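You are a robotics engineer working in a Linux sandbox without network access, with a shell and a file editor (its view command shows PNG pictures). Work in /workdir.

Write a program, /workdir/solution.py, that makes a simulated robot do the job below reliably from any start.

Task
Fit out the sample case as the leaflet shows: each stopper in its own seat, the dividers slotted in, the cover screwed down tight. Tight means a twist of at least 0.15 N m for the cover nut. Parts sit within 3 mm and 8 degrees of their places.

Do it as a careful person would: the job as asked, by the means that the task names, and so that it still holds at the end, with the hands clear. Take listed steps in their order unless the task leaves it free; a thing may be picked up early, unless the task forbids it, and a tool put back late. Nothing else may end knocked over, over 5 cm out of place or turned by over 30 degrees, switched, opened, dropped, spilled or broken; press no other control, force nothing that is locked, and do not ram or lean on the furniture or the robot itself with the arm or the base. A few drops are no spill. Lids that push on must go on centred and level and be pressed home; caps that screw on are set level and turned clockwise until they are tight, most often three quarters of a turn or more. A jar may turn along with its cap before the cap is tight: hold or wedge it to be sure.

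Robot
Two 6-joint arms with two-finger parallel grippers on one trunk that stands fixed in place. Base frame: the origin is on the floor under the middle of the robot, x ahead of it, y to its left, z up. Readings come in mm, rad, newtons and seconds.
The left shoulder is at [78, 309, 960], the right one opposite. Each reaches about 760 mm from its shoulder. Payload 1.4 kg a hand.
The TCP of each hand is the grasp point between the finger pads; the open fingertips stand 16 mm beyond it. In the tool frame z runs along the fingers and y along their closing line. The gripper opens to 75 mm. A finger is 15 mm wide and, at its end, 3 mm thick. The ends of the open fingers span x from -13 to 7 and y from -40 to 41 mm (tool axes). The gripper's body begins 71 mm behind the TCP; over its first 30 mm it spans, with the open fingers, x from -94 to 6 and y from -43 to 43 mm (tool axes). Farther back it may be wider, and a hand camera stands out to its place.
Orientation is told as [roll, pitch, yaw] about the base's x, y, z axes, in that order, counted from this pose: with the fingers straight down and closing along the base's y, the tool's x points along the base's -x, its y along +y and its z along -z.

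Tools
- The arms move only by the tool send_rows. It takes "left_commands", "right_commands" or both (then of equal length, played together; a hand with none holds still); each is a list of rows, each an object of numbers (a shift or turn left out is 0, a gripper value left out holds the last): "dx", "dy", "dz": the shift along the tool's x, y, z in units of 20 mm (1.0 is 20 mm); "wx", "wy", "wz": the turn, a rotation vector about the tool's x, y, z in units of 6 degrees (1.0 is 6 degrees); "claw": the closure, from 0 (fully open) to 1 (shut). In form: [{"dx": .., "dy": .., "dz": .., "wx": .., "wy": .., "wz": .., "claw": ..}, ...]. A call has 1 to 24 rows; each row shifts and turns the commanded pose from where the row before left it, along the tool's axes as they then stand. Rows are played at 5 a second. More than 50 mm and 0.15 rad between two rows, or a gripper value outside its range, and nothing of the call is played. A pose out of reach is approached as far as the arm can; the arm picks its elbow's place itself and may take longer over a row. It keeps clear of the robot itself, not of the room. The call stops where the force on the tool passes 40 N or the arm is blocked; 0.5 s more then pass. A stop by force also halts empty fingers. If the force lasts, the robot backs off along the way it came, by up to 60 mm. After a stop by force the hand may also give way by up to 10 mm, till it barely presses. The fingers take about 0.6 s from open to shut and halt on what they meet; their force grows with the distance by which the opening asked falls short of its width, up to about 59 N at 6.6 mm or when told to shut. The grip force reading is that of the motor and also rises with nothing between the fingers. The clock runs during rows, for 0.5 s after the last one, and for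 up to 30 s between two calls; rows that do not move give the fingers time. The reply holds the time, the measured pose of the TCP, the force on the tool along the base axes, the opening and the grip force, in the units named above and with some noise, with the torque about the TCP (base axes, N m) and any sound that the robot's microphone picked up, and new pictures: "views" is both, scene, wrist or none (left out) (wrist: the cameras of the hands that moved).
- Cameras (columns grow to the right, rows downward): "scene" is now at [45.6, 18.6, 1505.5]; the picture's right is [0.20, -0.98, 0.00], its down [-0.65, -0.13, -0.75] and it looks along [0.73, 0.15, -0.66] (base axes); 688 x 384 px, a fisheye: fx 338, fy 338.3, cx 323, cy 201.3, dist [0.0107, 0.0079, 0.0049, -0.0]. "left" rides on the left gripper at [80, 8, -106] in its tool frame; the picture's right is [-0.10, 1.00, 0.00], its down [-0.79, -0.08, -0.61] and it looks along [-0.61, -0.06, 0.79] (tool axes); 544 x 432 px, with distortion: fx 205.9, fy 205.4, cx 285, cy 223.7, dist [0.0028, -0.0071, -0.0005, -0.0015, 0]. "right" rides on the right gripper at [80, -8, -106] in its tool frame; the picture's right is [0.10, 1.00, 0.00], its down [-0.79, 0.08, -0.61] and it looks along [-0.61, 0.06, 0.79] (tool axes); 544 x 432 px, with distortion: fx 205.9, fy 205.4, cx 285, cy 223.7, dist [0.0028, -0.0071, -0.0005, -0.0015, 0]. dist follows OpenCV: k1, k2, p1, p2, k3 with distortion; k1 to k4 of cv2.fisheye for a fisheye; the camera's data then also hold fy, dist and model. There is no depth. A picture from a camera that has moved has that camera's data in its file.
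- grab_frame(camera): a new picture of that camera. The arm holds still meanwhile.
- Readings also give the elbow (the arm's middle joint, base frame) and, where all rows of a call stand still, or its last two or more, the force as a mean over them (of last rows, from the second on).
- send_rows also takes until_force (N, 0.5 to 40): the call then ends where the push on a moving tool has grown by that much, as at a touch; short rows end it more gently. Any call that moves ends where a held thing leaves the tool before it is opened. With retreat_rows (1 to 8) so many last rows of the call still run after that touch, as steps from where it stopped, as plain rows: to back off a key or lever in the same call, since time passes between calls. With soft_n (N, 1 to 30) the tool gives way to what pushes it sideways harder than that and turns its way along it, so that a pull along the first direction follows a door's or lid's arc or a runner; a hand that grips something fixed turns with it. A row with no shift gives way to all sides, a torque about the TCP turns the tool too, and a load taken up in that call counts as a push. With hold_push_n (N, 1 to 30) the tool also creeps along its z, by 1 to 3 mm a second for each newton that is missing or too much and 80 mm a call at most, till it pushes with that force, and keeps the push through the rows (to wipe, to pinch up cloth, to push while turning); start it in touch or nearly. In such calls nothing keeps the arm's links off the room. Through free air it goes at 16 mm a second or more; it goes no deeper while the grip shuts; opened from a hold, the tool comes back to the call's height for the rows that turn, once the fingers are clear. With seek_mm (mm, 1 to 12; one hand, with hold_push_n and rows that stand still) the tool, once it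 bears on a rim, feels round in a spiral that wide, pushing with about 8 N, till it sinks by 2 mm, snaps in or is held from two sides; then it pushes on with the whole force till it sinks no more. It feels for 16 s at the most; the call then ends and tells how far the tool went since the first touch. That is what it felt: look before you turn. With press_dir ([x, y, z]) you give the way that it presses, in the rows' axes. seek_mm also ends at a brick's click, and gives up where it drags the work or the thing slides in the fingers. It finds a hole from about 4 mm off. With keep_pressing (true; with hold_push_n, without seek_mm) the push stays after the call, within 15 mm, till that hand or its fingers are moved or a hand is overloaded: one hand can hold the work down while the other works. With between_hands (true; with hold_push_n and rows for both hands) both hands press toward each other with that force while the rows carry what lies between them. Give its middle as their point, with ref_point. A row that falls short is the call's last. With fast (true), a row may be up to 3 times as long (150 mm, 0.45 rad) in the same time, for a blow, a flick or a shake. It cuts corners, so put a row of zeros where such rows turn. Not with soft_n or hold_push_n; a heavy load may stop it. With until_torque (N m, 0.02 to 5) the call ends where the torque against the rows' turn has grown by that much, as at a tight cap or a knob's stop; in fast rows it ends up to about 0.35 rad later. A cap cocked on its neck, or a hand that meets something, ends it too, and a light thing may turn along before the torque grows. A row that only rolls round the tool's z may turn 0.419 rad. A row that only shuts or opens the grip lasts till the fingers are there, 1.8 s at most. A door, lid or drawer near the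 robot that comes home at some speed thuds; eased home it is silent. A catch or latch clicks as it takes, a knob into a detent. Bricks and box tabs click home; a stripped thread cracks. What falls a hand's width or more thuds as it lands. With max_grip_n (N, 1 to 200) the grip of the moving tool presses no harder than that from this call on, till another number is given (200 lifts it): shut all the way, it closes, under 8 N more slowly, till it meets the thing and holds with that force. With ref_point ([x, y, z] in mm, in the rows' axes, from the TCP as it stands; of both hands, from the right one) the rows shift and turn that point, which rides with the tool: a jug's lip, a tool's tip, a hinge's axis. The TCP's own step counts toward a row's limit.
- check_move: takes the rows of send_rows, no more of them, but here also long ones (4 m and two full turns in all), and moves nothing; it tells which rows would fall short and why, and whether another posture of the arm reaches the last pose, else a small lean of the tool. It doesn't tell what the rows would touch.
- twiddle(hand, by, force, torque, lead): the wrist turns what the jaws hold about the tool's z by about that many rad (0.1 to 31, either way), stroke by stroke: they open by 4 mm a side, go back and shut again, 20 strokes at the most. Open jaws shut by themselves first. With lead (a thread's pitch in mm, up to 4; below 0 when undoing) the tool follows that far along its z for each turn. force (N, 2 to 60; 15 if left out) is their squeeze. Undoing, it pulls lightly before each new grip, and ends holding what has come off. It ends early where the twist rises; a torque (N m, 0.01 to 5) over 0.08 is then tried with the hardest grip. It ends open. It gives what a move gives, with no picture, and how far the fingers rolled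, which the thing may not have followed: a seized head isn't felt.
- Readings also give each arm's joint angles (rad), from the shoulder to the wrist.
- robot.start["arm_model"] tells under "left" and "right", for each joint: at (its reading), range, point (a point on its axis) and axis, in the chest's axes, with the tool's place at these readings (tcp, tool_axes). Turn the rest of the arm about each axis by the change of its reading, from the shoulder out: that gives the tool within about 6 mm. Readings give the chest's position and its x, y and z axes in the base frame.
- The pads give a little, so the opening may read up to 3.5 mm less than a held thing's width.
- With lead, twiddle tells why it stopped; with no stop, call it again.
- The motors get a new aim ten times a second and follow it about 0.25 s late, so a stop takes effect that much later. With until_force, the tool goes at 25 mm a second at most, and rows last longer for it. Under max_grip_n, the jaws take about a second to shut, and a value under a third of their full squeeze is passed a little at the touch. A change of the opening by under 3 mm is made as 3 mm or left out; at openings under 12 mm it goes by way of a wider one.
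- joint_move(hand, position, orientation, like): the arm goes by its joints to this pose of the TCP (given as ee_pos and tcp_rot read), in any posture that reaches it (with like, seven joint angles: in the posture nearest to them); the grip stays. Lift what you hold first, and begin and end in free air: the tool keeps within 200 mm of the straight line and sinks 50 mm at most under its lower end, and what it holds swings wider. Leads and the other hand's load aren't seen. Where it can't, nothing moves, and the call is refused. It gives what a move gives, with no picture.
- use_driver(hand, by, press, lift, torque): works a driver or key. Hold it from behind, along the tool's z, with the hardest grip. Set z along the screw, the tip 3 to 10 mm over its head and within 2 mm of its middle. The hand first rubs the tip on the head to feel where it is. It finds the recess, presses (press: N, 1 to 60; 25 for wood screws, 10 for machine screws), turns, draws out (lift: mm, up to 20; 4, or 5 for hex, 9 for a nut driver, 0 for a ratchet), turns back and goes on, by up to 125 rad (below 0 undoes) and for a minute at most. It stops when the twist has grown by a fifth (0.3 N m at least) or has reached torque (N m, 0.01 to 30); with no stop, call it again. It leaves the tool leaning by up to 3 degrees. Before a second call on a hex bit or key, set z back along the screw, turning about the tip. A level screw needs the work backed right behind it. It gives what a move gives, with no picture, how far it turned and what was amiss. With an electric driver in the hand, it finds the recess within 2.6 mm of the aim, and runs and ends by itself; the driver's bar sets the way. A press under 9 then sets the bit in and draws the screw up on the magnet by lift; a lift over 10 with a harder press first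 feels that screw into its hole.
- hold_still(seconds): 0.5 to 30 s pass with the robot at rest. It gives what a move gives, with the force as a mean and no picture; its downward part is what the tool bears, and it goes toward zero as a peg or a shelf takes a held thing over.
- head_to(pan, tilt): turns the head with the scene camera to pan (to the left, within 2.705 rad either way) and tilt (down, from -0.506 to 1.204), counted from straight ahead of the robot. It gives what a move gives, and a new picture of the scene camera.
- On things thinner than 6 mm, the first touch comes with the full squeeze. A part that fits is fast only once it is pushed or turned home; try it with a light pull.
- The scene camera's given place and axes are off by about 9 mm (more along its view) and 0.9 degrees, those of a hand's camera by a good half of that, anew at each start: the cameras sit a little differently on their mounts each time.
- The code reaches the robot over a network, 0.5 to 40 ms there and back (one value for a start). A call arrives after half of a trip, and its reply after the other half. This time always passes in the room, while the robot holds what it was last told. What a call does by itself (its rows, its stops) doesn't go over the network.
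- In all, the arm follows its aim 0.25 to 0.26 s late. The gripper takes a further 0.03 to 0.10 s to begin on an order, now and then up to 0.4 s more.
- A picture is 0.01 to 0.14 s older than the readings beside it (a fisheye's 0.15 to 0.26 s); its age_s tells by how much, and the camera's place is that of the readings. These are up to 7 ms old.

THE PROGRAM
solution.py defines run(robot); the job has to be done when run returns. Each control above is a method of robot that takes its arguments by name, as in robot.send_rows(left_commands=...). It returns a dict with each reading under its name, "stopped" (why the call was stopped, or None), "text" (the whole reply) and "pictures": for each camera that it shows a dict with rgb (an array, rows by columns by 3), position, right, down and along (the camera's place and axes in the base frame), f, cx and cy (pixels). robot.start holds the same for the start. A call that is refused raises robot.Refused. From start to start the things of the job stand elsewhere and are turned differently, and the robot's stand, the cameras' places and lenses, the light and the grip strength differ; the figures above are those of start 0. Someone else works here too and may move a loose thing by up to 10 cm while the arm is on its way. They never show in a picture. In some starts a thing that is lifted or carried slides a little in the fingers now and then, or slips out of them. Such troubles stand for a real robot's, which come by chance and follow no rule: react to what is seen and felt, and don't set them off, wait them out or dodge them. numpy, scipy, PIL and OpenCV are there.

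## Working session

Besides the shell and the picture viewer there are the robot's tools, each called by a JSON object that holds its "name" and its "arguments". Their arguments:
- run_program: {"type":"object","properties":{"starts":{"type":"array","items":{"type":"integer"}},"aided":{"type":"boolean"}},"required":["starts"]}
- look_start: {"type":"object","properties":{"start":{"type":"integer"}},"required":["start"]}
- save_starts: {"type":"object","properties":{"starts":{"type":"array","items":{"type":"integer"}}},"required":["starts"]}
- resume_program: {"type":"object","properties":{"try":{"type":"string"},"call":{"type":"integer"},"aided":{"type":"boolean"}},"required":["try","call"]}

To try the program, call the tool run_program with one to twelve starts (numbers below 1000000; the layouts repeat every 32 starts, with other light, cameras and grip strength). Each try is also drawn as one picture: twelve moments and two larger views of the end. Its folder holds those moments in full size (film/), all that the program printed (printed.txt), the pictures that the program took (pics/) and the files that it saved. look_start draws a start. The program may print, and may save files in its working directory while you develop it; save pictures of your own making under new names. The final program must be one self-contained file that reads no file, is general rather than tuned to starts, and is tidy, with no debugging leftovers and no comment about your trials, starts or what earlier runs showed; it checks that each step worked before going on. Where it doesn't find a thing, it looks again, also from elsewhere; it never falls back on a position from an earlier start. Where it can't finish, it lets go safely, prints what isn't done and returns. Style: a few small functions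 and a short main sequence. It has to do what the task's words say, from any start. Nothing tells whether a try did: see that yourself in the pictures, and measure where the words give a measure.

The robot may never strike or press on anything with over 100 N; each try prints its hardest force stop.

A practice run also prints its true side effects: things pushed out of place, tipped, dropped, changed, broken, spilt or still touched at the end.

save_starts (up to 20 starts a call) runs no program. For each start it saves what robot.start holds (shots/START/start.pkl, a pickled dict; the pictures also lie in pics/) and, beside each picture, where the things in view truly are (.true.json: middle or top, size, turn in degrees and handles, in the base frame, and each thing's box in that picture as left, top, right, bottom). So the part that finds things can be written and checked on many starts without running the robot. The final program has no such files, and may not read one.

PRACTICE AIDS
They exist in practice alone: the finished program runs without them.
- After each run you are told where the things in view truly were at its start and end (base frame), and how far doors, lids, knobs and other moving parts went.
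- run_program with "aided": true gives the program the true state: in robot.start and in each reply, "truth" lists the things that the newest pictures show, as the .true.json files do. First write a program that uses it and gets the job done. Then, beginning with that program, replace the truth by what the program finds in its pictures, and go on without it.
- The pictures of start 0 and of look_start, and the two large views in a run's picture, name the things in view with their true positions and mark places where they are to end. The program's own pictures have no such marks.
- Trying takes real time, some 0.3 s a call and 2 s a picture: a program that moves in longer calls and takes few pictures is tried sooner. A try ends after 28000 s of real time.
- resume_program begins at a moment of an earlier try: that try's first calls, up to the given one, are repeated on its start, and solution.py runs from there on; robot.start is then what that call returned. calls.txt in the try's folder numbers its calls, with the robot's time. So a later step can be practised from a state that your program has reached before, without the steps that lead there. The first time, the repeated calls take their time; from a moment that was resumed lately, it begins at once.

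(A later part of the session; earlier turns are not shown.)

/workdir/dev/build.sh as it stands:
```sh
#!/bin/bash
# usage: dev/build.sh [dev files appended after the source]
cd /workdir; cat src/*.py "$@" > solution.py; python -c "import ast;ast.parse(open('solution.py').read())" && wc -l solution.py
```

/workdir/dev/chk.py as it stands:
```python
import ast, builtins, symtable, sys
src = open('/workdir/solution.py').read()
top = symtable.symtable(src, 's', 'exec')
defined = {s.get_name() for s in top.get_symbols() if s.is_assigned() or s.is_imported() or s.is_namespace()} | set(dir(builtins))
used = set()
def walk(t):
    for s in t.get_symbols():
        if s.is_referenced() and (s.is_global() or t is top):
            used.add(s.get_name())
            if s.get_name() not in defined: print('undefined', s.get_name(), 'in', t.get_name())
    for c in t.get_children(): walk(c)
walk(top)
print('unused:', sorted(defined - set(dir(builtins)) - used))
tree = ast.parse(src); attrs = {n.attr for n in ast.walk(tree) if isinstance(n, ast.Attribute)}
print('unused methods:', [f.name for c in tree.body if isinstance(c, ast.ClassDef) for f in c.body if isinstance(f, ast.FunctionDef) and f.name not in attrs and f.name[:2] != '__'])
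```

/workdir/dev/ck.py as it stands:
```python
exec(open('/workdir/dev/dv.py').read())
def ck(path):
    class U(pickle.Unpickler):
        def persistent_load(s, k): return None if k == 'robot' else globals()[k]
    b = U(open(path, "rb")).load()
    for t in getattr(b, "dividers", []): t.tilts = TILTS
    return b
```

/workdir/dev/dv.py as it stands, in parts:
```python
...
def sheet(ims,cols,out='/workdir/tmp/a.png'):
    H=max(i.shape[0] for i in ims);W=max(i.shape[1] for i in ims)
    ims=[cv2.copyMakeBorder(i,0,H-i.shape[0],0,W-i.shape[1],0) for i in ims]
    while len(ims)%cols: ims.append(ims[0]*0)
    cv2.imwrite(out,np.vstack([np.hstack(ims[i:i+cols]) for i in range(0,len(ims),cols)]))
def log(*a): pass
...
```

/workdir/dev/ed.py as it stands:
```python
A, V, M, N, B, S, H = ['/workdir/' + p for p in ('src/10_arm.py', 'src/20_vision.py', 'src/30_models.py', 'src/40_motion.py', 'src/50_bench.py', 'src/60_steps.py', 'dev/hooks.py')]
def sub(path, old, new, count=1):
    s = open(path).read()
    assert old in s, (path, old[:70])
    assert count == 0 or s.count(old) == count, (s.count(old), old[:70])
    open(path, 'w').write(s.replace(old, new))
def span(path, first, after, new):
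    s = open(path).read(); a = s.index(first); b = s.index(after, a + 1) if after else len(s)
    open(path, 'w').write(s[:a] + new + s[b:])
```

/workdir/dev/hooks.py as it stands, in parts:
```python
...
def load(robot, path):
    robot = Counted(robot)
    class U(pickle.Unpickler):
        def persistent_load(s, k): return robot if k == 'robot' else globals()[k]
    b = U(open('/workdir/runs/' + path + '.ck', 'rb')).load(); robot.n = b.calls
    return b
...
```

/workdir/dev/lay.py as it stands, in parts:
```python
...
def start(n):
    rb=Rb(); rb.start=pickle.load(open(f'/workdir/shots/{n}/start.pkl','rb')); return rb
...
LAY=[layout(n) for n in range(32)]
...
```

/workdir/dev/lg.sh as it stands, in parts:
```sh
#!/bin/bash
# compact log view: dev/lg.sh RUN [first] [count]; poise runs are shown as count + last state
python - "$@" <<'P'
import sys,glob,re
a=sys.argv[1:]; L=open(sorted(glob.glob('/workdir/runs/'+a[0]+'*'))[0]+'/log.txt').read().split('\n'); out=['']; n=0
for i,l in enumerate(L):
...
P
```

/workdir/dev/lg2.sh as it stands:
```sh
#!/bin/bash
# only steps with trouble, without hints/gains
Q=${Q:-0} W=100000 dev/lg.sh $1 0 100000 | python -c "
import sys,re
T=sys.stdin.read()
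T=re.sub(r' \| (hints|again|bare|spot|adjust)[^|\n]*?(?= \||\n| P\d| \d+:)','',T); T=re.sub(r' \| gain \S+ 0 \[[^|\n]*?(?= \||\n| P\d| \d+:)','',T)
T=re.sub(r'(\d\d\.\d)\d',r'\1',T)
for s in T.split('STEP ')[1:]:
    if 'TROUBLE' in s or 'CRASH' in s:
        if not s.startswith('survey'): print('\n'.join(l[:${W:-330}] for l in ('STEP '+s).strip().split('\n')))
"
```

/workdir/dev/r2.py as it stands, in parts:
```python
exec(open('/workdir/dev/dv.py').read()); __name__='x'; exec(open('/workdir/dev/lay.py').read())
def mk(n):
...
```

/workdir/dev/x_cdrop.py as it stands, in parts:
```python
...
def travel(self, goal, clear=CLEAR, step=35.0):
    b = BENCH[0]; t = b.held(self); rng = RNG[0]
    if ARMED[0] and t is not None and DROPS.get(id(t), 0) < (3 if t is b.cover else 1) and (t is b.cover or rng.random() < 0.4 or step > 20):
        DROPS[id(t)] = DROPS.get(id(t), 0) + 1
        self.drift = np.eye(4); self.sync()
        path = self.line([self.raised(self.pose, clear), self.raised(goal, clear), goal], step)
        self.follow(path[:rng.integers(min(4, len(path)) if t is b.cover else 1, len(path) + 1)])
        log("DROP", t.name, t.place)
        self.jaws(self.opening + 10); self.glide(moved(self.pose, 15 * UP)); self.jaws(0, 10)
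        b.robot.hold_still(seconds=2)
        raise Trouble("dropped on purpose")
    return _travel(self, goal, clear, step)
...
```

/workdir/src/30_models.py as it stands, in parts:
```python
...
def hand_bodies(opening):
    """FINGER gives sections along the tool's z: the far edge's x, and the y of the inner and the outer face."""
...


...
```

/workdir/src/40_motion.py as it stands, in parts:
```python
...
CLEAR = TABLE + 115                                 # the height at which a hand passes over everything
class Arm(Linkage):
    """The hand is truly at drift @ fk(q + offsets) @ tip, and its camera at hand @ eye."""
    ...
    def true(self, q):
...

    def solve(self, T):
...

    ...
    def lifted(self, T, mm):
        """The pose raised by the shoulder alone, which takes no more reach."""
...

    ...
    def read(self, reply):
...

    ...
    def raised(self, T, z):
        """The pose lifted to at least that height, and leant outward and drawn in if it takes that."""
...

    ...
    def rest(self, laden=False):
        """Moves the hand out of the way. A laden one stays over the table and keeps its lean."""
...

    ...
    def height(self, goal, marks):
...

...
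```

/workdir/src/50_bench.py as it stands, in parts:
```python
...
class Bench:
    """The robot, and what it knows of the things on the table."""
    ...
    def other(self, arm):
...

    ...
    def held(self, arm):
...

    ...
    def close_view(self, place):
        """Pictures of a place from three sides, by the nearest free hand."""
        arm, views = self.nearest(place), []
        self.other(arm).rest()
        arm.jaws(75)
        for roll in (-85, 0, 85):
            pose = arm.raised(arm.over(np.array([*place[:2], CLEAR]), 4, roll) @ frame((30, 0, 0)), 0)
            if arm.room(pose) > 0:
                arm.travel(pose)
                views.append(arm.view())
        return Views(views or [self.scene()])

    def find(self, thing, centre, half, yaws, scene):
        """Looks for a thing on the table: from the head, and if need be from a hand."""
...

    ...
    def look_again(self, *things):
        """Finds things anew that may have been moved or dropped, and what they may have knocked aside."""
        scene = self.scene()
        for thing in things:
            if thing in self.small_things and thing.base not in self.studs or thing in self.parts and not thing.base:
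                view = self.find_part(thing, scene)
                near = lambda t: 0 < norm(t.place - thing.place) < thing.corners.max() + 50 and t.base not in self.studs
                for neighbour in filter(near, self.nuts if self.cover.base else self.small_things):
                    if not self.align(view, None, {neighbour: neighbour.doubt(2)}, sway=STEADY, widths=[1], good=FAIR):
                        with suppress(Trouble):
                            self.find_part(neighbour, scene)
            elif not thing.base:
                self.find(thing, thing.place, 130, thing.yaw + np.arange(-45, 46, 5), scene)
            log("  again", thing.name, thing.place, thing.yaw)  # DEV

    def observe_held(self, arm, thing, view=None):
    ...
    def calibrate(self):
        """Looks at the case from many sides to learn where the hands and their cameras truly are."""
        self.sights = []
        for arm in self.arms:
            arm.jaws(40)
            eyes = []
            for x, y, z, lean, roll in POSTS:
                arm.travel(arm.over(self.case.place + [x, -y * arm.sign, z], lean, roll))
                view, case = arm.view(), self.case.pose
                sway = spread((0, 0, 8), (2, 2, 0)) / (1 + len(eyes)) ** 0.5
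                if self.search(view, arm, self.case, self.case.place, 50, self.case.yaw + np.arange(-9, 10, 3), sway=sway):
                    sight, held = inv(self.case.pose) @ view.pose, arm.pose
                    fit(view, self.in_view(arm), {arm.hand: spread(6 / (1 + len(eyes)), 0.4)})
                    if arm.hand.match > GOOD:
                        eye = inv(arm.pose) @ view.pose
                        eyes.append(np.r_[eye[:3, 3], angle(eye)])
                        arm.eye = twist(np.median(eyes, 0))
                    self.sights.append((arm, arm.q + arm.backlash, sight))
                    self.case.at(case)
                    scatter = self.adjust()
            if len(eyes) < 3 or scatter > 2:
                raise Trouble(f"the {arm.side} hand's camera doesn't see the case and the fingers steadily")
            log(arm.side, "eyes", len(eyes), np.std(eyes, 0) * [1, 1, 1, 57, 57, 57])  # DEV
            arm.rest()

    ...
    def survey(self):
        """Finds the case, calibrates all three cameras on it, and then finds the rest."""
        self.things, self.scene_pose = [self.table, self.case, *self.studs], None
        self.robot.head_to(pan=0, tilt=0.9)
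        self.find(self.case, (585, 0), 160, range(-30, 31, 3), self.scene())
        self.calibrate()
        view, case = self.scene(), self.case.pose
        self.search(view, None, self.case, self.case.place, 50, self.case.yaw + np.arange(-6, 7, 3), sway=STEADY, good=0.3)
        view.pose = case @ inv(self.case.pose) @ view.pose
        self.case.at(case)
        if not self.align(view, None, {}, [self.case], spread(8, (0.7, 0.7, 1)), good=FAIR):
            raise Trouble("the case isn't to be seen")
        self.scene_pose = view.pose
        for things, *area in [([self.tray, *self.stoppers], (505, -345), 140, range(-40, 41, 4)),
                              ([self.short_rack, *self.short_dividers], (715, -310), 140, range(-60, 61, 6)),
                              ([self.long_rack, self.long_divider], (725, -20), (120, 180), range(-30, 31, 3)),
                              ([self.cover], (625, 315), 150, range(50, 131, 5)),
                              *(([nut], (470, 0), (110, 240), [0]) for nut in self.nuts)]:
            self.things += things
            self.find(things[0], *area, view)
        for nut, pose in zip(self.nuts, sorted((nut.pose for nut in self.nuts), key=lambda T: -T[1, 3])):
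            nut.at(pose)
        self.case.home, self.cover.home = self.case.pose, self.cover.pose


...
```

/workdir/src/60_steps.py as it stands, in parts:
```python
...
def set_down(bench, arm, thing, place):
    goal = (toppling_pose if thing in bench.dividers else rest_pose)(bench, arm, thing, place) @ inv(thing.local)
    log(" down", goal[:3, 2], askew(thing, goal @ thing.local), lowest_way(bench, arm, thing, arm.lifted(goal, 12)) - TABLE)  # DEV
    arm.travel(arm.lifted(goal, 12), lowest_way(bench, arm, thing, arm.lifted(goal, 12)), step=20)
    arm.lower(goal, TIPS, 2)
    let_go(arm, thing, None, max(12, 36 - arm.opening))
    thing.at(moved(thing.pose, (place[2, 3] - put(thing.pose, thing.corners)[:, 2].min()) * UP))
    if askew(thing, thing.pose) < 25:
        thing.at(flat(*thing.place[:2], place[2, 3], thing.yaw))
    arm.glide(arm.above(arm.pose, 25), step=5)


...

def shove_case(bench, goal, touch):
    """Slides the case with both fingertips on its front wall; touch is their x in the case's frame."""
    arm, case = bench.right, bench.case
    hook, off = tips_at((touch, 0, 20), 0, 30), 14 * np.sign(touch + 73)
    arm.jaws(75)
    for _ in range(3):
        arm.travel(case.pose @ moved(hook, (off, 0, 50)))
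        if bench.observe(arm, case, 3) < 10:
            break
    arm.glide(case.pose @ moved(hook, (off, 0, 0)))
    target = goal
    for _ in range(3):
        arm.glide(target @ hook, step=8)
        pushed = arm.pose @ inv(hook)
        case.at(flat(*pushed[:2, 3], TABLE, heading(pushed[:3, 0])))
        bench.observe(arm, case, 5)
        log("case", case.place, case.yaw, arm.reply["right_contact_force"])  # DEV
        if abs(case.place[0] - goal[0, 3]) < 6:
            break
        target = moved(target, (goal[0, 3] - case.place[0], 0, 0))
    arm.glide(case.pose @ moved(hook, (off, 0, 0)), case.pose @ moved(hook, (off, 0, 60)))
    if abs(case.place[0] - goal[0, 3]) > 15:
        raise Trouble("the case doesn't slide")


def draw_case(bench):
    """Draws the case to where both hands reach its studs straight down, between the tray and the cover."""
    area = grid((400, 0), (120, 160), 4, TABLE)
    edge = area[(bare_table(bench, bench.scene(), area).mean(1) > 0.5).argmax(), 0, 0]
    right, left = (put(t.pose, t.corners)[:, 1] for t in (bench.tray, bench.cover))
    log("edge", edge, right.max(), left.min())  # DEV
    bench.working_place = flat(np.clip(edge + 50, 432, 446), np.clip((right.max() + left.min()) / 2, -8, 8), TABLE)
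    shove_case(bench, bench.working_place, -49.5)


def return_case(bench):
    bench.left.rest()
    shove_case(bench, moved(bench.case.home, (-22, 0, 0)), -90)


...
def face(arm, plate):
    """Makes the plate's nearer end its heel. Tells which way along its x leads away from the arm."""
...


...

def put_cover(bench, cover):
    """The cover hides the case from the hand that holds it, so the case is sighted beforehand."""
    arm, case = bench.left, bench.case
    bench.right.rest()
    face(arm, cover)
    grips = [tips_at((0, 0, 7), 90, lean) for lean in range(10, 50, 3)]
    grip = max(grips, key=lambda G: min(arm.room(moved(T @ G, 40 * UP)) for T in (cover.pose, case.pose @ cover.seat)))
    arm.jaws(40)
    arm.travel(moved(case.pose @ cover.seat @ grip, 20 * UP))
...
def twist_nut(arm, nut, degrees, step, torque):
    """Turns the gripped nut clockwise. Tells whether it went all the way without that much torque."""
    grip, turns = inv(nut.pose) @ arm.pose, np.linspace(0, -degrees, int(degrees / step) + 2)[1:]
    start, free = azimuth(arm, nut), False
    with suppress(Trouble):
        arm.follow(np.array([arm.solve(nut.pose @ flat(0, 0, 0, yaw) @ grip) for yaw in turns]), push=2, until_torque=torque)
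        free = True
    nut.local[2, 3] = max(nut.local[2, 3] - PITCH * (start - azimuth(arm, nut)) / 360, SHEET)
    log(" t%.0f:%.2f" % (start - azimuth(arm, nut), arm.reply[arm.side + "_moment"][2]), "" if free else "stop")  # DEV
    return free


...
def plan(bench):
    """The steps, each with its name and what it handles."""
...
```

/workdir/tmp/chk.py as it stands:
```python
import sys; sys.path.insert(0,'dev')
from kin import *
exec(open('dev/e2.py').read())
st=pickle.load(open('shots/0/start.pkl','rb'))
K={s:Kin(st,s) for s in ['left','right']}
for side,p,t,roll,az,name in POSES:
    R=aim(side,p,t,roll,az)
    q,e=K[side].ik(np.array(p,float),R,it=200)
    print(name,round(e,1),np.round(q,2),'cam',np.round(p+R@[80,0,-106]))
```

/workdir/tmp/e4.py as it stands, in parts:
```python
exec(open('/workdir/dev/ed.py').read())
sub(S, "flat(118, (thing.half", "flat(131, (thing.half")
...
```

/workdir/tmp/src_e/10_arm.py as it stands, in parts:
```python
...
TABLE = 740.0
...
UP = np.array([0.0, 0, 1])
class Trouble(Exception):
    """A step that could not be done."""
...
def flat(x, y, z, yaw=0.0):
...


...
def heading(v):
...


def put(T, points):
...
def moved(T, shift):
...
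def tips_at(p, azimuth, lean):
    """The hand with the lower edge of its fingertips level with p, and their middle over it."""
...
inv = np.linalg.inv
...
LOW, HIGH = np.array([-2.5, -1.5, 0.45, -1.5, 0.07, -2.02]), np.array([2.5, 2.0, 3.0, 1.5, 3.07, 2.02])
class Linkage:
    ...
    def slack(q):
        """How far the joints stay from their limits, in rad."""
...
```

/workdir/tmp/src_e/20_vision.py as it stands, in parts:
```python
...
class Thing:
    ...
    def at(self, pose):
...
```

```bash
cd /workdir && cat dev/lay.py; python - <<'EOF'
exec(open('/workdir/dev/ck.py').read())
for f in ['045_start14','045_start15','045_start16','045_start17','044_start39','044_start59','044_start13']:
    b=ck(sorted(glob.glob(f'/workdir/runs/{f}/tr*.ck'))[0])
    print(f,(b.left.offsets*1000).round(),(b.right.offsets*1000).round(),b.cover.home[:2,3].round(),round(heading(b.cover.home[:3,0])))
EOF
dev/lg2.sh 045_start16 | tail -n 32 | cut -c1-260
```

```text
exec(open('/workdir/dev/dv.py').read())
import json
class Rb: pass
def start(n):
    rb=Rb(); rb.start=pickle.load(open(f'/workdir/shots/{n}/start.pkl','rb')); return rb
def layout(n):
    tr={}
    for f in glob.glob(f'/workdir/shots/{n}/**/*.true.json',recursive=True):
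        d=json.load(open(f)); d=d if isinstance(d,list) else d.get('things',d)
        for t in d: tr.setdefault(t['name'],{})[tuple(t['centre'])]=t
    one=lambda k:list(tr[k].values())[0]
    P=lambda k:flat(*one(k)['centre'][:2],740,one(k)['yaw']+90)
    c=(np.array(one('plastic-top stopper')['centre'])+one('short wine cork')['centre'])/2
    sd=np.array(sorted(tr['short divider']))
    yaw=one('short divider')['yaw']+90; r=sd[0]+54*np.array([np.cos(np.radians(yaw)),np.sin(np.radians(yaw)),0])
    return dict(case=P('sample case'),long=P('long divider'),tray=flat(c[0],c[1],740,one('jar bung')['yaw']+90),short=flat(r[0],r[1],740,yaw),n=len(sd))
LAY=[layout(n) for n in range(32)]
if __name__=='__main__':
    for n,L in enumerate(LAY): print(n,' '.join('%s(%4.0f,%4.0f,%3.0f)'%(k,*L[k][:2,3],heading(L[k][:,0])) for k in ('case','long','tray','short')),L['n'])
045_start14 [ 15.  12. -19. -19. -10. -17.] [-17.  -1.   8.  11.  10. -31.] [621. 295.] 74
045_start15 [  3.   4.  -5. -15.  16.   4.] [  3.   5.  -8. -12.  20.  19.] [579. 327.] 95
045_start16 [  6.  -1.  16.  54.  40. -39.] [  3.   4.   9.  47. -22. -21.] [607. 313.] 90
045_start17 [  4.   2.   3.  14. -12.  11.] [-21.  19. -24.  81. -15.  22.] [576. 282.] 89
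044_start39 [-29.   2.  12.  52.  16. -10.] [ 27.   9.  -7.  -2.   9. -18.] [552. 312.] 94
044_start59 [ 12.  -2.   8.  12.   4. -24.] [-27.   7.   9.  46. -18.  40.] [590. 306.] 106
044_start13 [-24.   7.   9.  47. -38.  49.] [  2.  -6.  23.  23.   9. -33.] [572. 297.] 88
STEP park_nut cover nut 150.5 call 89 real 154
TROUBLE the cover nut isn't where it was 162.7 | [049] trouble scene | gain 0.25 0.89 [418.4 158.2 741.0] [-0.06 -0.01 1.] | FOUND [418. 158. 746.] 3.18 90.0 P2(0.77 0.98 h -0.1) | gripped 24.3 [0.98 0.66 -0.91] | down [0.69 -0. -0.72] 0.55 38.0
STEP put_cover cover 305.1 call 198 real 330
cover [0. 0.56 -0.83] 317.5 P4(0.46 0.74 h -0.3) | gripped 15.9 [-0.17 0.15 1.36]
DROP cover [534.8 208.0 817.2]
TROUBLE dropped on purpose 338.0 | [086] trouble scene | gain 0.15 0.63 [544.3 232.8 767.3] [0.19 0.27 0.94] | gain 0.14 0.62 [544.3 232.7 767.4] [0.19 0.27 0.94] | gain 0.09 0.63 [544.3 232.6 767.3] [0.19 0.27 0.94] | gain 0.21 0.83 [544.5 231.8 767.3] [0.18 
cover [0. 0.56 -0.83] 415.4 P2(0.75 1.09 h -0.6) | gripped 15.9 [1.53 1.65 -0.78]
DROP cover [439.4 42.3 820.1]
TROUBLE dropped on purpose 433.2 | [146] trouble scene
TROUBLE the case isn't to be seen 462.0 | [161] trouble scene | gain 0.26 0.59 [438.2 44.2 795.2] [0. -0.04 1.] | gain 0.18 0.62 [438.4 44.2 795.3] [0.01 -0.04 1.] | gain -0.02 0.59 [438.1 44.1 795.0] [0. -0.05 1.] | gain 0.32 0.67 [438.1 43.6 794.0] [0. -0.05
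cover [0. 0.6 -0.8] 555.7 P2(0.72 0.49 h -2.0) | gripped 15.9 [2.47 -0.03 0.43]
DROP cover [433.4 22.6 820.8]
TROUBLE dropped on purpose 570.7 | [249] trouble scene
TROUBLE the case isn't to be seen 599.7 | [264] trouble scene
TROUBLE the case isn't to be seen 633.1 | [279] trouble scene
TROUBLE the case isn't to be seen 665.8 | [294] trouble scene
TROUBLE the case isn't to be seen 697.9 | [309] trouble scene
END 697.9 real 759
```

```bash
cd /workdir && cat > tmp/e.py <<'EOF'
exec(open('dev/ed.py').read())
sub(B,"150, range(50, 131, 5))","150, range(-130, -49, 5))")
sub(B,'''            elif not thing.base:
                self.find(thing, thing.place, 130, thing.yaw + np.arange(-45, 46, 5), scene)
''','''            elif not thing.base:
                with suppress(Trouble):     # what has fallen may hide it; it is looked at again before it is used
                    self.find(thing, thing.place, 130, thing.yaw + np.arange(-45, 46, 5), scene)
''')
sub(S,'''    goal = (toppling_pose if thing in bench.dividers else rest_pose)(bench, arm, thing, place) @ inv(thing.local)
''','''    pose = place if thing is bench.cover else (toppling_pose if thing in bench.dividers else rest_pose)(bench, arm, thing, place)
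    goal = pose @ inv(thing.local)
''')
span(S,"def put_cover(","    arm.jaws(40)\n",'''def cover_grip(bench, arm, cover):
    face(arm, cover)
    grips = [tips_at((0, 0, 7), 90, lean) for lean in range(10, 50, 3)]
    return max(grips, key=lambda G: min(arm.room(moved(T @ G, 40 * UP)) for T in (cover.pose, bench.case.pose @ cover.seat)))


def put_cover(bench, cover):
    """The cover hides the case from the hand that holds it, so the case is sighted beforehand."""
    arm, case = bench.left, bench.case
    if cover.place[2] > TABLE + 10:
        take(bench, arm, cover, cover.pose @ cover_grip(bench, arm, cover), 45, 24)
        set_down(bench, arm, cover, cover.home)
        bench.look_again(case, cover)
    grip = cover_grip(bench, arm, cover)
    bench.right.rest()
''')
span(S,"def shove_case(","    arm.jaws(75)\n",'''def shove_case(bench, goal):
    """Slides the case with both fingers on its front wall: pulls on its rim, or pushes on its face."""
    case, off = bench.case, 14 * np.sign(bench.case.place[0] - goal[0, 3])
    hooks = [tips_at((26 * np.tan(np.radians(lean)) - 64.5 if off > 0 else -90, 0, 20), 0, lean) for lean in range(30, 46, 3)]
    room = lambda hook, arm: min(0.25, *(arm.room(T @ moved(hook, (off, 0, 60))) for T in (case.pose, goal)))
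    hook, arm = max(product(hooks, bench.arms), key=lambda way: room(*way))
    bench.other(arm).rest()
''')
sub(S,'log("case", case.place, case.yaw, arm.reply["right_contact_force"])','log("case", case.place, case.yaw, arm.side, hook[:3, 2])')
sub(S,"bench.working_place, -49.5)","bench.working_place)")
sub(S,'''    bench.left.rest()
    shove_case(bench, moved(bench.case.home, (-22, 0, 0)), -90)''','''    shove_case(bench, moved(bench.case.home, (-22, 0, 0)))''')
EOF
python tmp/e.py; python dev/chk.py; cat > dev/fake.py <<'EOF'
# ideal robot, perfect sight: finds reach/planning failures over the layouts. usage: fake.py seed n n ..
__name__='x'; exec(open('/workdir/dev/lay.py').read())
import traceback
LOWEST=[9]
def go(self,q):
    LOWEST[0]=min(LOWEST[0],self.slack(q)); self.q=np.clip(q,LOW-.05,HIGH+.03); self.hand.at(self.true(self.q))
Arm.sync=lambda s:None; Arm.relax=lambda s:None; Arm.press=lambda s,*a:None; Arm.view=lambda s:None
def follow(s,path,push=0,**o):
    for q in path: go(s,q)
    if o.get('until_torque'): raise Trouble('torque')
Arm.follow=follow
def poise(s,goal,marks,within,above=0,tilt=1): go(s,s.solve(s.lifted(goal,above))); return True
Arm.poise=poise
def lower(s,goal,marks,beyond=0): go(s,s.solve(moved(goal,-beyond*UP))); return s.height(goal,marks)
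Arm.lower=lower
WIDTH=[4]
def jaws(s,o,force=200):
    s.opening=min(o,75) or WIDTH[0]; s.hand.bodies=hand_bodies(round(s.opening,1))
Arm.jaws=jaws
_take=take
def take(b,arm,t,hand,force,spare=14,width=None): WIDTH[0]=(width or t.width)-.5; _take(b,arm,t,hand,force,spare,width)
Bench.align=lambda *a,**k:.9; Bench.observe=lambda *a,**k:0; Bench.look_again=lambda *a:None
def scene(s):
    for a in s.arms: a.rest(bool(s.held(a)))
Bench.scene=scene
def bare_table(b,view,area):
    P=area.reshape(-1,3); ok=(P[:,0]>EDGE[0])&(abs(P[:,1])<590)
    for t in b.things[1:]:
        L=put(inv(t.pose),P); ok&=~np.all(np.abs(L[:,:2])<t.corners[:,:2].max(0)+6,1)
    return ok.reshape(area.shape[:2])
EDGE=[0]
def setup(n,seed):
    rng=np.random.default_rng(seed*100+n); L=LAY[n]; b=Bench(start(n))
    off=flat(*rng.normal(0,5,2),0); J=lambda T:off@T
    for a in b.arms: a.offsets=rng.normal((0,5,0,25,0,0),(18,7,14,30,22,30))/1000; a.reply={'t':0,a.side+'_moment':[0,0,.5]}; go(a,a.q)
    b.case.at(J(L['case'])); b.tray.at(J(L['tray'])); b.long_rack.at(J(L['long'])); b.short_rack.at(J(L['short']))
    b.cover.at(flat(rng.uniform(550,685),rng.uniform(282,330),TABLE,rng.uniform(-110,-70))); EDGE[0]=b.case.place[0]-210
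    for nut,y in zip(b.nuts,(135,65,-35,-110)): nut.at(flat(EDGE[0]+rng.uniform(45,105),y+rng.uniform(-18,18),TABLE))
    b.things=[b.table,b.case,*b.studs,b.tray,*b.stoppers,b.short_rack,*b.short_dividers,b.long_rack,b.long_divider,b.cover,*b.nuts]
    b.case.home,b.cover.home=b.case.pose,b.cover.pose
    return b
if sys.argv[0].endswith('fake.py'):
  for n in map(int,sys.argv[2:]):
    b=setup(n,int(sys.argv[1])); out=[]
    for name,step,*things in plan(b)[1:]:
        if 'checked' in name: continue
        LOWEST[0]=9
        try: step(b,*things)
        except Trouble as e: out.append(f'FAIL {name}: {e} @{[f.name for f in traceback.extract_tb(e.__traceback__)][1:]}'); break
        if LOWEST[0]<0.0: out.append('%s %.2f'%(name[:18],LOWEST[0]))
    print(n,'; '.join(out),flush=True)
EOF
export OMP_NUM_THREADS=1 OPENBLAS_NUM_THREADS=1; time timeout 500 python dev/fake.py 0 15
```

```text
unused: ['_run', 'extra', 'load', 'os', 'renew', 'snap', 'truth']
unused methods: []
15 FAIL the long divider slotted in: the long divider doesn't go into its slots @['put_divider', 'slot_in']
real	0m10.770s
user	0m10.695s
sys	0m0.064s
```

```bash
cd /workdir && sed -i 's/    for q in path: go(s,q)/    for q in path: go(s,q+[0,0.007*(push>1),0,0,0,0])/' dev/fake.py; export OMP_NUM_THREADS=1 OPENBLAS_NUM_THREADS=1; time (timeout 570 python dev/fake.py 0 $(seq 0 15) > tmp/o0 2>&1 & timeout 570 python dev/fake.py 0 $(seq 16 31) > tmp/o1 2>&1; wait); cat tmp/o0 tmp/o1 | tr '\n' '|'
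```

```text
0 |1 |2 |3 |4 |5 |6 |7 |8 |9 |10 |11 |12 |13 |14 |15 |16 |17 |18 |19 |20 |21 |22 |23 |24 |25 |26 |27 |28 |29 |30 |31 |
real	3m59.983s
user	7m54.266s
sys	0m0.356s
```

```bash
cd /workdir
export OMP_NUM_THREADS=1 OPENBLAS_NUM_THREADS=1; (nohup nice sh -c 'for s in 1 2 3; do python dev/fake.py $s $(seq 0 31); done' > tmp/fake.txt 2>&1 &) ; sed -i 's/(3 if t is b.cover else 1)/(2 if t is b.cover else 1)/' dev/x_cdrop.py; dev/build.sh dev/hooks.py dev/x_cdrop.py
```

```text
2201 solution.py
```

{"name": "run_program", "arguments": {"starts": [15,18,19,20], "aided": true}}

```text
start 15: the program ran to its end; ended at 546 s after 355 calls; force stops 0; side effects: none; picture: runs/046_start15/film.png
truly, at the start (base frame, mm): sample case middle [594.0, 14.0, 770.0], turned -95.0 degrees; long wine cork middle [442.0, -395.0, 760.0], turned -89.0 degrees; natural wine cork middle [440.0, -242.0, 760.0], turned -89.0 degrees; fat sparkling cork middle [443.0, -446.0, 763.0], turned -89.0 degrees; dark granule cork middle [441.0, -293.0, 759.0], turned -89.0 degrees; short wine cork middle [442.0, -344.0, 759.0], turned -89.0 degrees; plastic-top stopper middle [514.0, -343.0, 764.0], turned -89.0 degrees; wood-top stopper middle [515.0, -445.0, 765.0], turned -89.0 degrees; jar bung middle [512.0, -241.0, 760.0], turned -89.0 degrees; metal-top stopper middle [513.0, -292.0, 764.0], turned -89.0 degrees; tapered flask cork middle [514.0, -394.0, 764.0], turned -89.0 degrees; long divider middle [731.0, 50.0, 766.0], turned -95.0 degrees; short divider middle [640.0, -288.0, 766.0], turned -118.0 degrees; short divider middle [672.0, -305.0, 766.0], turned -118.0 degrees; short divider middle [704.0, -322.0, 766.0], turned -118.0 degrees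; short divider middle [735.0, -339.0, 766.0], turned -118.0 degrees
truly, at the end (base frame, mm): sample case middle [432.0, 8.0, 770.0], turned -90.0 degrees; long wine cork middle [442.0, -395.0, 760.0], turned -89.0 degrees; natural wine cork middle [440.0, -242.0, 760.0], turned -89.0 degrees; fat sparkling cork middle [443.0, -446.0, 763.0], turned -89.0 degrees; dark granule cork middle [441.0, -293.0, 759.0], turned -89.0 degrees; short wine cork middle [442.0, -344.0, 759.0], turned -89.0 degrees; plastic-top stopper middle [514.0, -343.0, 764.0], turned -89.0 degrees; wood-top stopper middle [515.0, -445.0, 765.0], turned -89.0 degrees; jar bung middle [512.0, -241.0, 760.0], turned -89.0 degrees; metal-top stopper middle [513.0, -292.0, 764.0], turned -89.0 degrees; tapered flask cork middle [514.0, -394.0, 764.0], turned -89.0 degrees; long divider middle [731.0, 50.0, 766.0], turned -95.0 degrees; short divider middle [640.0, -288.0, 766.0], turned -118.0 degrees; short divider middle [672.0, -305.0, 766.0], turned -118.0 degrees; short divider middle [704.0, -322.0, 766.0], turned -118.0 degrees; short divider middle [735.0, -339.0, 766.0], turned -118.0 degrees
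Trouble: dropped on purpose.
The cover has fallen out of the fingers.
Trouble: the left arm can't reach [476. 235. 816.].
Trouble: the left arm can't reach [477. 235. 816.].
Trouble: the left arm can't reach [477. 235. 816.].
Trouble: the left arm can't reach [476. 235. 816.].
Trouble: the left arm can't reach [476. 235. 816.].
Trouble: the left arm can't reach [476. 235. 816.].
Trouble: the left arm can't reach [476. 235. 816.].

start 18: the program ran to its end; ended at 579 s after 373 calls; force stops 0; side effects: none; picture: runs/046_start18/film.png
truly, at the start (base frame, mm): sample case middle [569.0, 4.0, 770.0], turned -90.0 degrees; long wine cork middle [454.0, -372.0, 760.0], turned -93.0 degrees; natural wine cork middle [463.0, -220.0, 760.0], turned -93.0 degrees; fat sparkling cork middle [451.0, -423.0, 763.0], turned -93.0 degrees; dark granule cork middle [460.0, -271.0, 759.0], turned -93.0 degrees; short wine cork middle [457.0, -322.0, 759.0], turned -93.0 degrees; plastic-top stopper middle [529.0, -326.0, 764.0], turned -93.0 degrees; wood-top stopper middle [523.0, -428.0, 765.0], turned -93.0 degrees; jar bung middle [535.0, -224.0, 760.0], turned -93.0 degrees; metal-top stopper middle [532.0, -275.0, 764.0], turned -93.0 degrees; tapered flask cork middle [526.0, -377.0, 764.0], turned -93.0 degrees; long divider middle [683.0, 7.0, 766.0], turned -90.0 degrees; short divider middle [671.0, -339.0, 766.0], turned -71.0 degrees; short divider middle [705.0, -328.0, 766.0], turned -71.0 degrees; short divider middle [739.0, -316.0, 766.0], turned -71.0 degrees; short divider middle [773.0, -305.0, 766.0], turned -71.0 degrees
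truly, at the end (base frame, mm): sample case middle [435.0, -2.0, 770.0], turned -88.0 degrees; long wine cork middle [454.0, -372.0, 760.0], turned -93.0 degrees; natural wine cork middle [463.0, -220.0, 760.0], turned -93.0 degrees; fat sparkling cork middle [451.0, -423.0, 763.0], turned -93.0 degrees; dark granule cork middle [460.0, -271.0, 759.0], turned -93.0 degrees; short wine cork middle [457.0, -322.0, 759.0], turned -93.0 degrees; plastic-top stopper middle [529.0, -326.0, 764.0], turned -93.0 degrees; wood-top stopper middle [523.0, -428.0, 765.0], turned -93.0 degrees; jar bung middle [535.0, -224.0, 760.0], turned -93.0 degrees; metal-top stopper middle [532.0, -275.0, 764.0], turned -93.0 degrees; tapered flask cork middle [526.0, -377.0, 764.0], turned -93.0 degrees; long divider middle [685.0, 8.0, 774.0], turned -90.0 degrees; short divider middle [671.0, -339.0, 766.0], turned -71.0 degrees; short divider middle [705.0, -328.0, 766.0], turned -71.0 degrees; short divider middle [739.0, -316.0, 766.0], turned -71.0 degrees; short divider middle [773.0, -305.0, 766.0], turned -71.0 degrees
Trouble: the cover nut isn't where it was.
Trouble: dropped on purpose.
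The cover has fallen out of the fingers.
Trouble: the left arm can't reach [558. 228. 819.].
Trouble: the left arm can't reach [558. 228. 819.].
Trouble: the left arm can't reach [558. 228. 819.].
Trouble: the left arm can't reach [559. 228. 818.].
Trouble: the left arm can't reach [558. 228. 819.].
Trouble: the left arm can't reach [558. 229. 818.].
Trouble: the left arm can't reach [558. 229. 818.].

start 19: the program ran to its end; ended at 559 s after 352 calls; force stops 0; side effects: none; picture: runs/046_start19/film.png
truly, at the start (base frame, mm): sample case middle [577.0, 6.0, 770.0], turned -89.0 degrees; long wine cork middle [445.0, -394.0, 760.0], turned -88.0 degrees; natural wine cork middle [440.0, -242.0, 760.0], turned -88.0 degrees; fat sparkling cork middle [447.0, -445.0, 763.0], turned -88.0 degrees; dark granule cork middle [442.0, -292.0, 759.0], turned -88.0 degrees; short wine cork middle [444.0, -343.0, 759.0], turned -88.0 degrees; plastic-top stopper middle [515.0, -341.0, 764.0], turned -88.0 degrees; wood-top stopper middle [519.0, -443.0, 765.0], turned -88.0 degrees; jar bung middle [512.0, -239.0, 760.0], turned -88.0 degrees; metal-top stopper middle [514.0, -290.0, 764.0], turned -88.0 degrees; tapered flask cork middle [517.0, -392.0, 764.0], turned -88.0 degrees; long divider middle [755.0, -12.0, 766.0], turned -93.0 degrees; short divider middle [649.0, -337.0, 766.0], turned -103.0 degrees; short divider middle [684.0, -345.0, 766.0], turned -103.0 degrees; short divider middle [720.0, -353.0, 766.0], turned -103.0 degrees; short divider middle [755.0, -361.0, 766.0], turned -103.0 degrees
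truly, at the end (base frame, mm): sample case middle [440.0, -5.0, 770.0], turned -89.0 degrees; long wine cork middle [445.0, -394.0, 760.0], turned -88.0 degrees; natural wine cork middle [440.0, -242.0, 760.0], turned -88.0 degrees; fat sparkling cork middle [447.0, -445.0, 763.0], turned -88.0 degrees; dark granule cork middle [442.0, -292.0, 759.0], turned -88.0 degrees; short wine cork middle [444.0, -343.0, 759.0], turned -88.0 degrees; plastic-top stopper middle [515.0, -341.0, 764.0], turned -88.0 degrees; wood-top stopper middle [519.0, -443.0, 765.0], turned -88.0 degrees; jar bung middle [512.0, -239.0, 760.0], turned -88.0 degrees; metal-top stopper middle [514.0, -290.0, 764.0], turned -88.0 degrees; tapered flask cork middle [517.0, -392.0, 764.0], turned -88.0 degrees; long divider middle [755.0, -12.0, 766.0], turned -93.0 degrees; short divider middle [649.0, -337.0, 766.0], turned -103.0 degrees; short divider middle [684.0, -345.0, 766.0], turned -103.0 degrees; short divider middle [720.0, -353.0, 766.0], turned -103.0 degrees; short divider middle [755.0, -361.0, 766.0], turned -103.0 degrees
Trouble: dropped on purpose.
The cover has fallen out of the fingers.
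Trouble: the left arm can't reach [397. 159. 835.].
Trouble: the left arm can't reach [397. 159. 835.].
Trouble: the left arm can't reach [397. 159. 835.].
Trouble: the left arm can't reach [397. 159. 836.].
Trouble: the left arm can't reach [397. 159. 836.].
Trouble: the left arm can't reach [397. 159. 835.].
Trouble: the left arm can't reach [397. 159. 836.].

start 20: the program ran to its end; ended at 554 s after 354 calls; force stops 0; side effects: none; picture: runs/046_start20/film.png
truly, at the start (base frame, mm): sample case middle [595.0, -10.0, 770.0], turned -84.0 degrees; long wine cork middle [472.0, -379.0, 760.0], turned -94.0 degrees; natural wine cork middle [483.0, -226.0, 760.0], turned -94.0 degrees; fat sparkling cork middle [468.0, -429.0, 763.0], turned -94.0 degrees; dark granule cork middle [479.0, -277.0, 759.0], turned -94.0 degrees; short wine cork middle [475.0, -328.0, 759.0], turned -94.0 degrees; plastic-top stopper middle [547.0, -333.0, 764.0], turned -94.0 degrees; wood-top stopper middle [540.0, -434.0, 765.0], turned -94.0 degrees; jar bung middle [554.0, -231.0, 760.0], turned -94.0 degrees; metal-top stopper middle [551.0, -282.0, 764.0], turned -94.0 degrees; tapered flask cork middle [544.0, -384.0, 764.0], turned -94.0 degrees; long divider middle [725.0, 0.0, 766.0], turned -90.0 degrees; short divider middle [651.0, -299.0, 766.0], turned -84.0 degrees; short divider middle [687.0, -295.0, 766.0], turned -84.0 degrees; short divider middle [723.0, -291.0, 766.0], turned -84.0 degrees; short divider middle [759.0, -287.0, 766.0], turned -84.0 degrees
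truly, at the end (base frame, mm): sample case middle [443.0, 1.0, 770.0], turned -91.0 degrees; long wine cork middle [472.0, -379.0, 760.0], turned -94.0 degrees; natural wine cork middle [483.0, -226.0, 760.0], turned -94.0 degrees; fat sparkling cork middle [468.0, -429.0, 763.0], turned -94.0 degrees; dark granule cork middle [479.0, -277.0, 759.0], turned -94.0 degrees; short wine cork middle [475.0, -328.0, 759.0], turned -94.0 degrees; plastic-top stopper middle [547.0, -333.0, 764.0], turned -94.0 degrees; wood-top stopper middle [540.0, -434.0, 765.0], turned -94.0 degrees; jar bung middle [554.0, -231.0, 760.0], turned -94.0 degrees; metal-top stopper middle [551.0, -282.0, 764.0], turned -94.0 degrees; tapered flask cork middle [544.0, -384.0, 764.0], turned -94.0 degrees; long divider middle [725.0, 0.0, 766.0], turned -90.0 degrees; short divider middle [651.0, -299.0, 766.0], turned -84.0 degrees; short divider middle [687.0, -295.0, 766.0], turned -84.0 degrees; short divider middle [723.0, -291.0, 766.0], turned -84.0 degrees; short divider middle [759.0, -287.0, 766.0], turned -84.0 degrees
Trouble: dropped on purpose.
The cover has fallen out of the fingers.
Trouble: the left arm can't reach [480. 240. 817.].
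Trouble: the left arm can't reach [480. 240. 817.].
Trouble: the left arm can't reach [480. 240. 817.].
Trouble: the left arm can't reach [480. 240. 817.].
Trouble: the left arm can't reach [480. 240. 817.].
Trouble: the left arm can't reach [480. 240. 817.].
Trouble: the left arm can't reach [480. 240. 817.].
```

```bash
cd /workdir && cat tmp/fake.txt | grep ' .' ; python - <<'EOF'
exec(open('/workdir/dev/ck.py').read())
ims=[]
for f in ['046_start15','046_start18','046_start19','046_start20']:
    p=sorted(glob.glob(f'/workdir/runs/{f}/tr*.ck'))[-1]; b=ck(p); c=b.cover; a=b.left
    print(f,c.place.round(),c.pose[:3,1].round(2),c.pose[:3,2].round(2), c.home[:2,3].round(), round(heading(c.home[:3,0])))
    for lean in (-10,0,10,22,34,46):
        G=tips_at((0,0,7),90,lean); print('  ',lean,a.solve(c.pose@G).round(2),[round(a.room(moved(T@G,40*UP)),2) for T in (c.pose,c.home,b.case.pose@c.seat)],round(a.room(a.raised(c.pose@G,CLEAR)),2))
    ims.append(cv2.imread(f'/workdir/runs/{f}/f%03d.jpg'%(int(p[-6:-3])-2))[60:330,80:560])
sheet(ims,2)
EOF
```

```text
046_start15 [529. 227. 771.] [ 0.85 -0.52 -0.  ] [0.21 0.34 0.92] [579. 327.] -84
   -10 [ 0.09  1.49  0.25  1.77  1.28 -0.54] [np.float64(-0.34), np.float64(-0.2), np.float64(-0.2)] 0.04
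   0 [ 0.06  1.46  0.25  1.65  1.2  -0.53] [np.float64(-0.22), np.float64(-0.2), np.float64(0.15)] 0.05
   10 [ 0.03  1.26  0.61  1.33  1.12 -0.5 ] [np.float64(-0.03), np.float64(0.18), np.float64(0.4)] 0.09
   22 [-0.01  0.97  1.19  0.86  1.02 -0.44] [np.float64(0.52), np.float64(0.8), np.float64(0.63)] 0.45
   34 [-0.05  0.81  1.55  0.45  0.93 -0.36] [np.float64(0.86), np.float64(1.17), np.float64(0.85)] 0.86
   46 [-0.09  0.71  1.84  0.03  0.86 -0.24] [np.float64(0.79), np.float64(1.1), np.float64(0.79)] 0.79
046_start18 [551. 232. 759.] [ 0.92 -0.39  0.11] [-0.11  0.04  0.99] [594. 300.] -106
   -10 [ 0.15  1.46  0.24  1.52  1.58 -0.23] [np.float64(-0.21), np.float64(-0.21), np.float64(-0.21)] 0.06
   0 [ 0.13  1.16  0.82  1.08  1.54 -0.24] [np.float64(0.26), np.float64(-0.21), np.float64(0.04)] 0.11
   10 [ 0.12  0.93  1.25  0.7   1.49 -0.25] [np.float64(0.68), np.float64(-0.21), np.float64(0.35)] 0.57
   22 [ 0.1   0.77  1.61  0.31  1.43 -0.25] [np.float64(1.07), np.float64(0.64), np.float64(0.61)] 0.96
   34 [ 0.07  0.67  1.89 -0.08  1.36 -0.24] [np.float64(1.14), np.float64(1.03), np.float64(0.86)] 1.19
   46 [ 0.04  0.66  2.11 -0.49  1.3  -0.21] [np.float64(0.91), np.float64(1.23), np.float64(0.82)] 0.94
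046_start19 [500. 111. 796.] [ 0.52 -0.82 -0.21] [ 0.34 -0.03  0.94] [635. 302.] -86
   -10 [ 0.44  1.48  0.24  1.87  1.51 -0.53] [np.float64(-0.43), np.float64(-0.21), np.float64(-0.21)] 0.03
   0 [ 0.41  1.45  0.24  1.76  1.43 -0.55] [np.float64(-0.33), np.float64(-0.21), np.float64(0.13)] 0.09
   10 [ 0.38  1.41  0.24  1.66  1.34 -0.56] [np.float64(-0.23), np.float64(-0.21), np.float64(0.41)] 0.06
   22 [ 0.33  1.25  0.5   1.38  1.23 -0.56] [np.float64(-0.21), np.float64(0.12), np.float64(0.67)] 0.14
   34 [ 0.29  0.94  1.1   0.92  1.11 -0.54] [np.float64(0.45), np.float64(0.76), np.float64(0.9)] 0.46
   46 [ 0.24  0.78  1.45  0.56  0.99 -0.5 ] [np.float64(0.82), np.float64(1.11), np.float64(0.79)] 0.83
046_start20 [520. 233. 770.] [ 0.87 -0.48 -0.  ] [0.19 0.33 0.93] [580. 284.] -90
   -10 [ 0.05  1.5   0.23  1.73  1.23 -0.43] [np.float64(-0.3), np.float64(-0.22), np.float64(-0.22)] 0.05
   0 [ 0.02  1.47  0.23  1.61  1.16 -0.41] [np.float64(-0.22), np.float64(-0.22), np.float64(0.17)] 0.07
   10 [-0.01  1.16  0.82  1.17  1.08 -0.38] [np.float64(0.2), np.float64(0.14), np.float64(0.41)] 0.11
   22 [-0.05  0.92  1.29  0.75  0.99 -0.33] [np.float64(0.63), np.float64(0.77), np.float64(0.65)] 0.56
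   34 [-0.09  0.77  1.62  0.36  0.9  -0.25] [np.float64(0.83), np.float64(1.14), np.float64(0.86)] 0.83
   46 [-0.12  0.68  1.9  -0.07  0.83 -0.14] [np.float64(0.76), np.float64(1.12), np.float64(0.72)] 0.76
```

View /workdir/tmp/a.png

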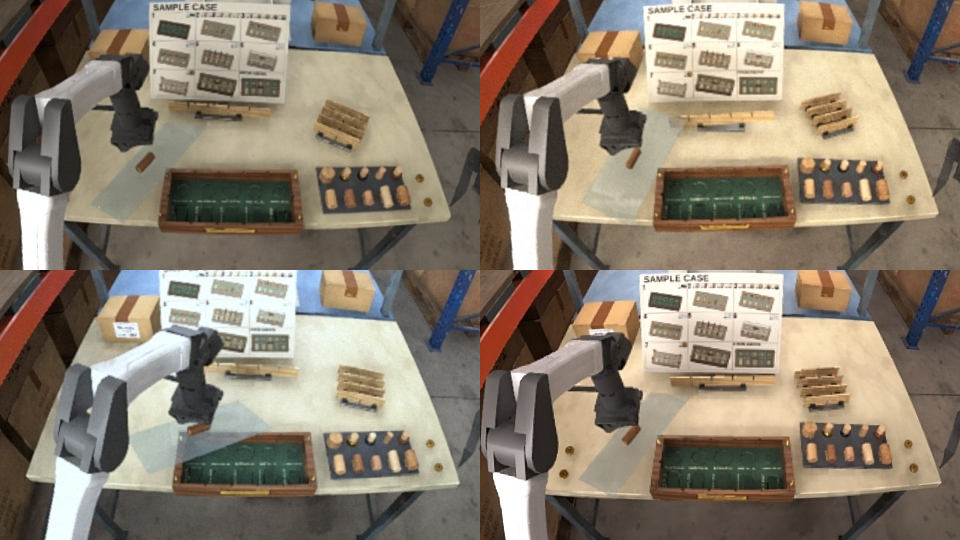

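```bash
cd /workdir && cat > tmp/e.py <<'EOF'
exec(open('dev/ed.py').read())
sub(S,'''    arm, case = bench.left, bench.case
    if cover.place[2] > TABLE + 10:
        take(bench, arm, cover, cover.pose @ cover_grip(bench, arm, cover), 45, 24)
        set_down(bench, arm, cover, cover.home)
        bench.look_again(case, cover)
    grip = cover_grip(bench, arm, cover)
''','''    arm, case = bench.left, bench.case
    grip = cover_grip(bench, arm, cover)
    if cover.place[2] > TABLE + 10:     # it has fallen onto the case
        take(bench, arm, cover, cover.pose @ grip, 45, 24)
        set_down(bench, arm, cover, cover.home)
        bench.look_again(case, cover)
        grip = cover_grip(bench, arm, cover)
''')
EOF
python tmp/e.py; python - <<'EOF'
import sys; sys.argv=['x']
exec(open('/workdir/dev/fake.py').read())
def ck(path):
    class U(pickle.Unpickler):
        def persistent_load(s, k): return None if k == 'robot' else globals()[k]
    return U(open(path, 'rb')).load()
for f in ['046_start15','046_start18','046_start19','046_start20']:
    b=ck(sorted(glob.glob(f'/workdir/runs/{f}/tr*.ck'))[-1]); b.cover.local=b.cover.local@flat(0,0,0,180); LOWEST[0]=9
    put_cover(b,b.cover); print(LOWEST)
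EOF
cat tmp/fake.txt | tr '\n' '|'; dev/build.sh dev/hooks.py dev/x_cdrop.py
```

```text
[np.float64(0.29581349386201317)]
[np.float64(0.3477204619876828)]
[np.float64(0.3353574562153747)]
[np.float64(0.45555865221889635)]
0 |1 |2 |3 |4 |5 |6 |7 |8 |9 |10 |11 |12 |13 |14 |15 |16 |17 |18 |19 |20 |21 |22 |23 |24 |25 |26 |27 |28 |29 |30 |31 |0 |1 |2 |3 |4 |5 |6 |7 |8 |9 |10 |11 |12 |13 |14 |15 |16 |17 |2202 solution.py
```

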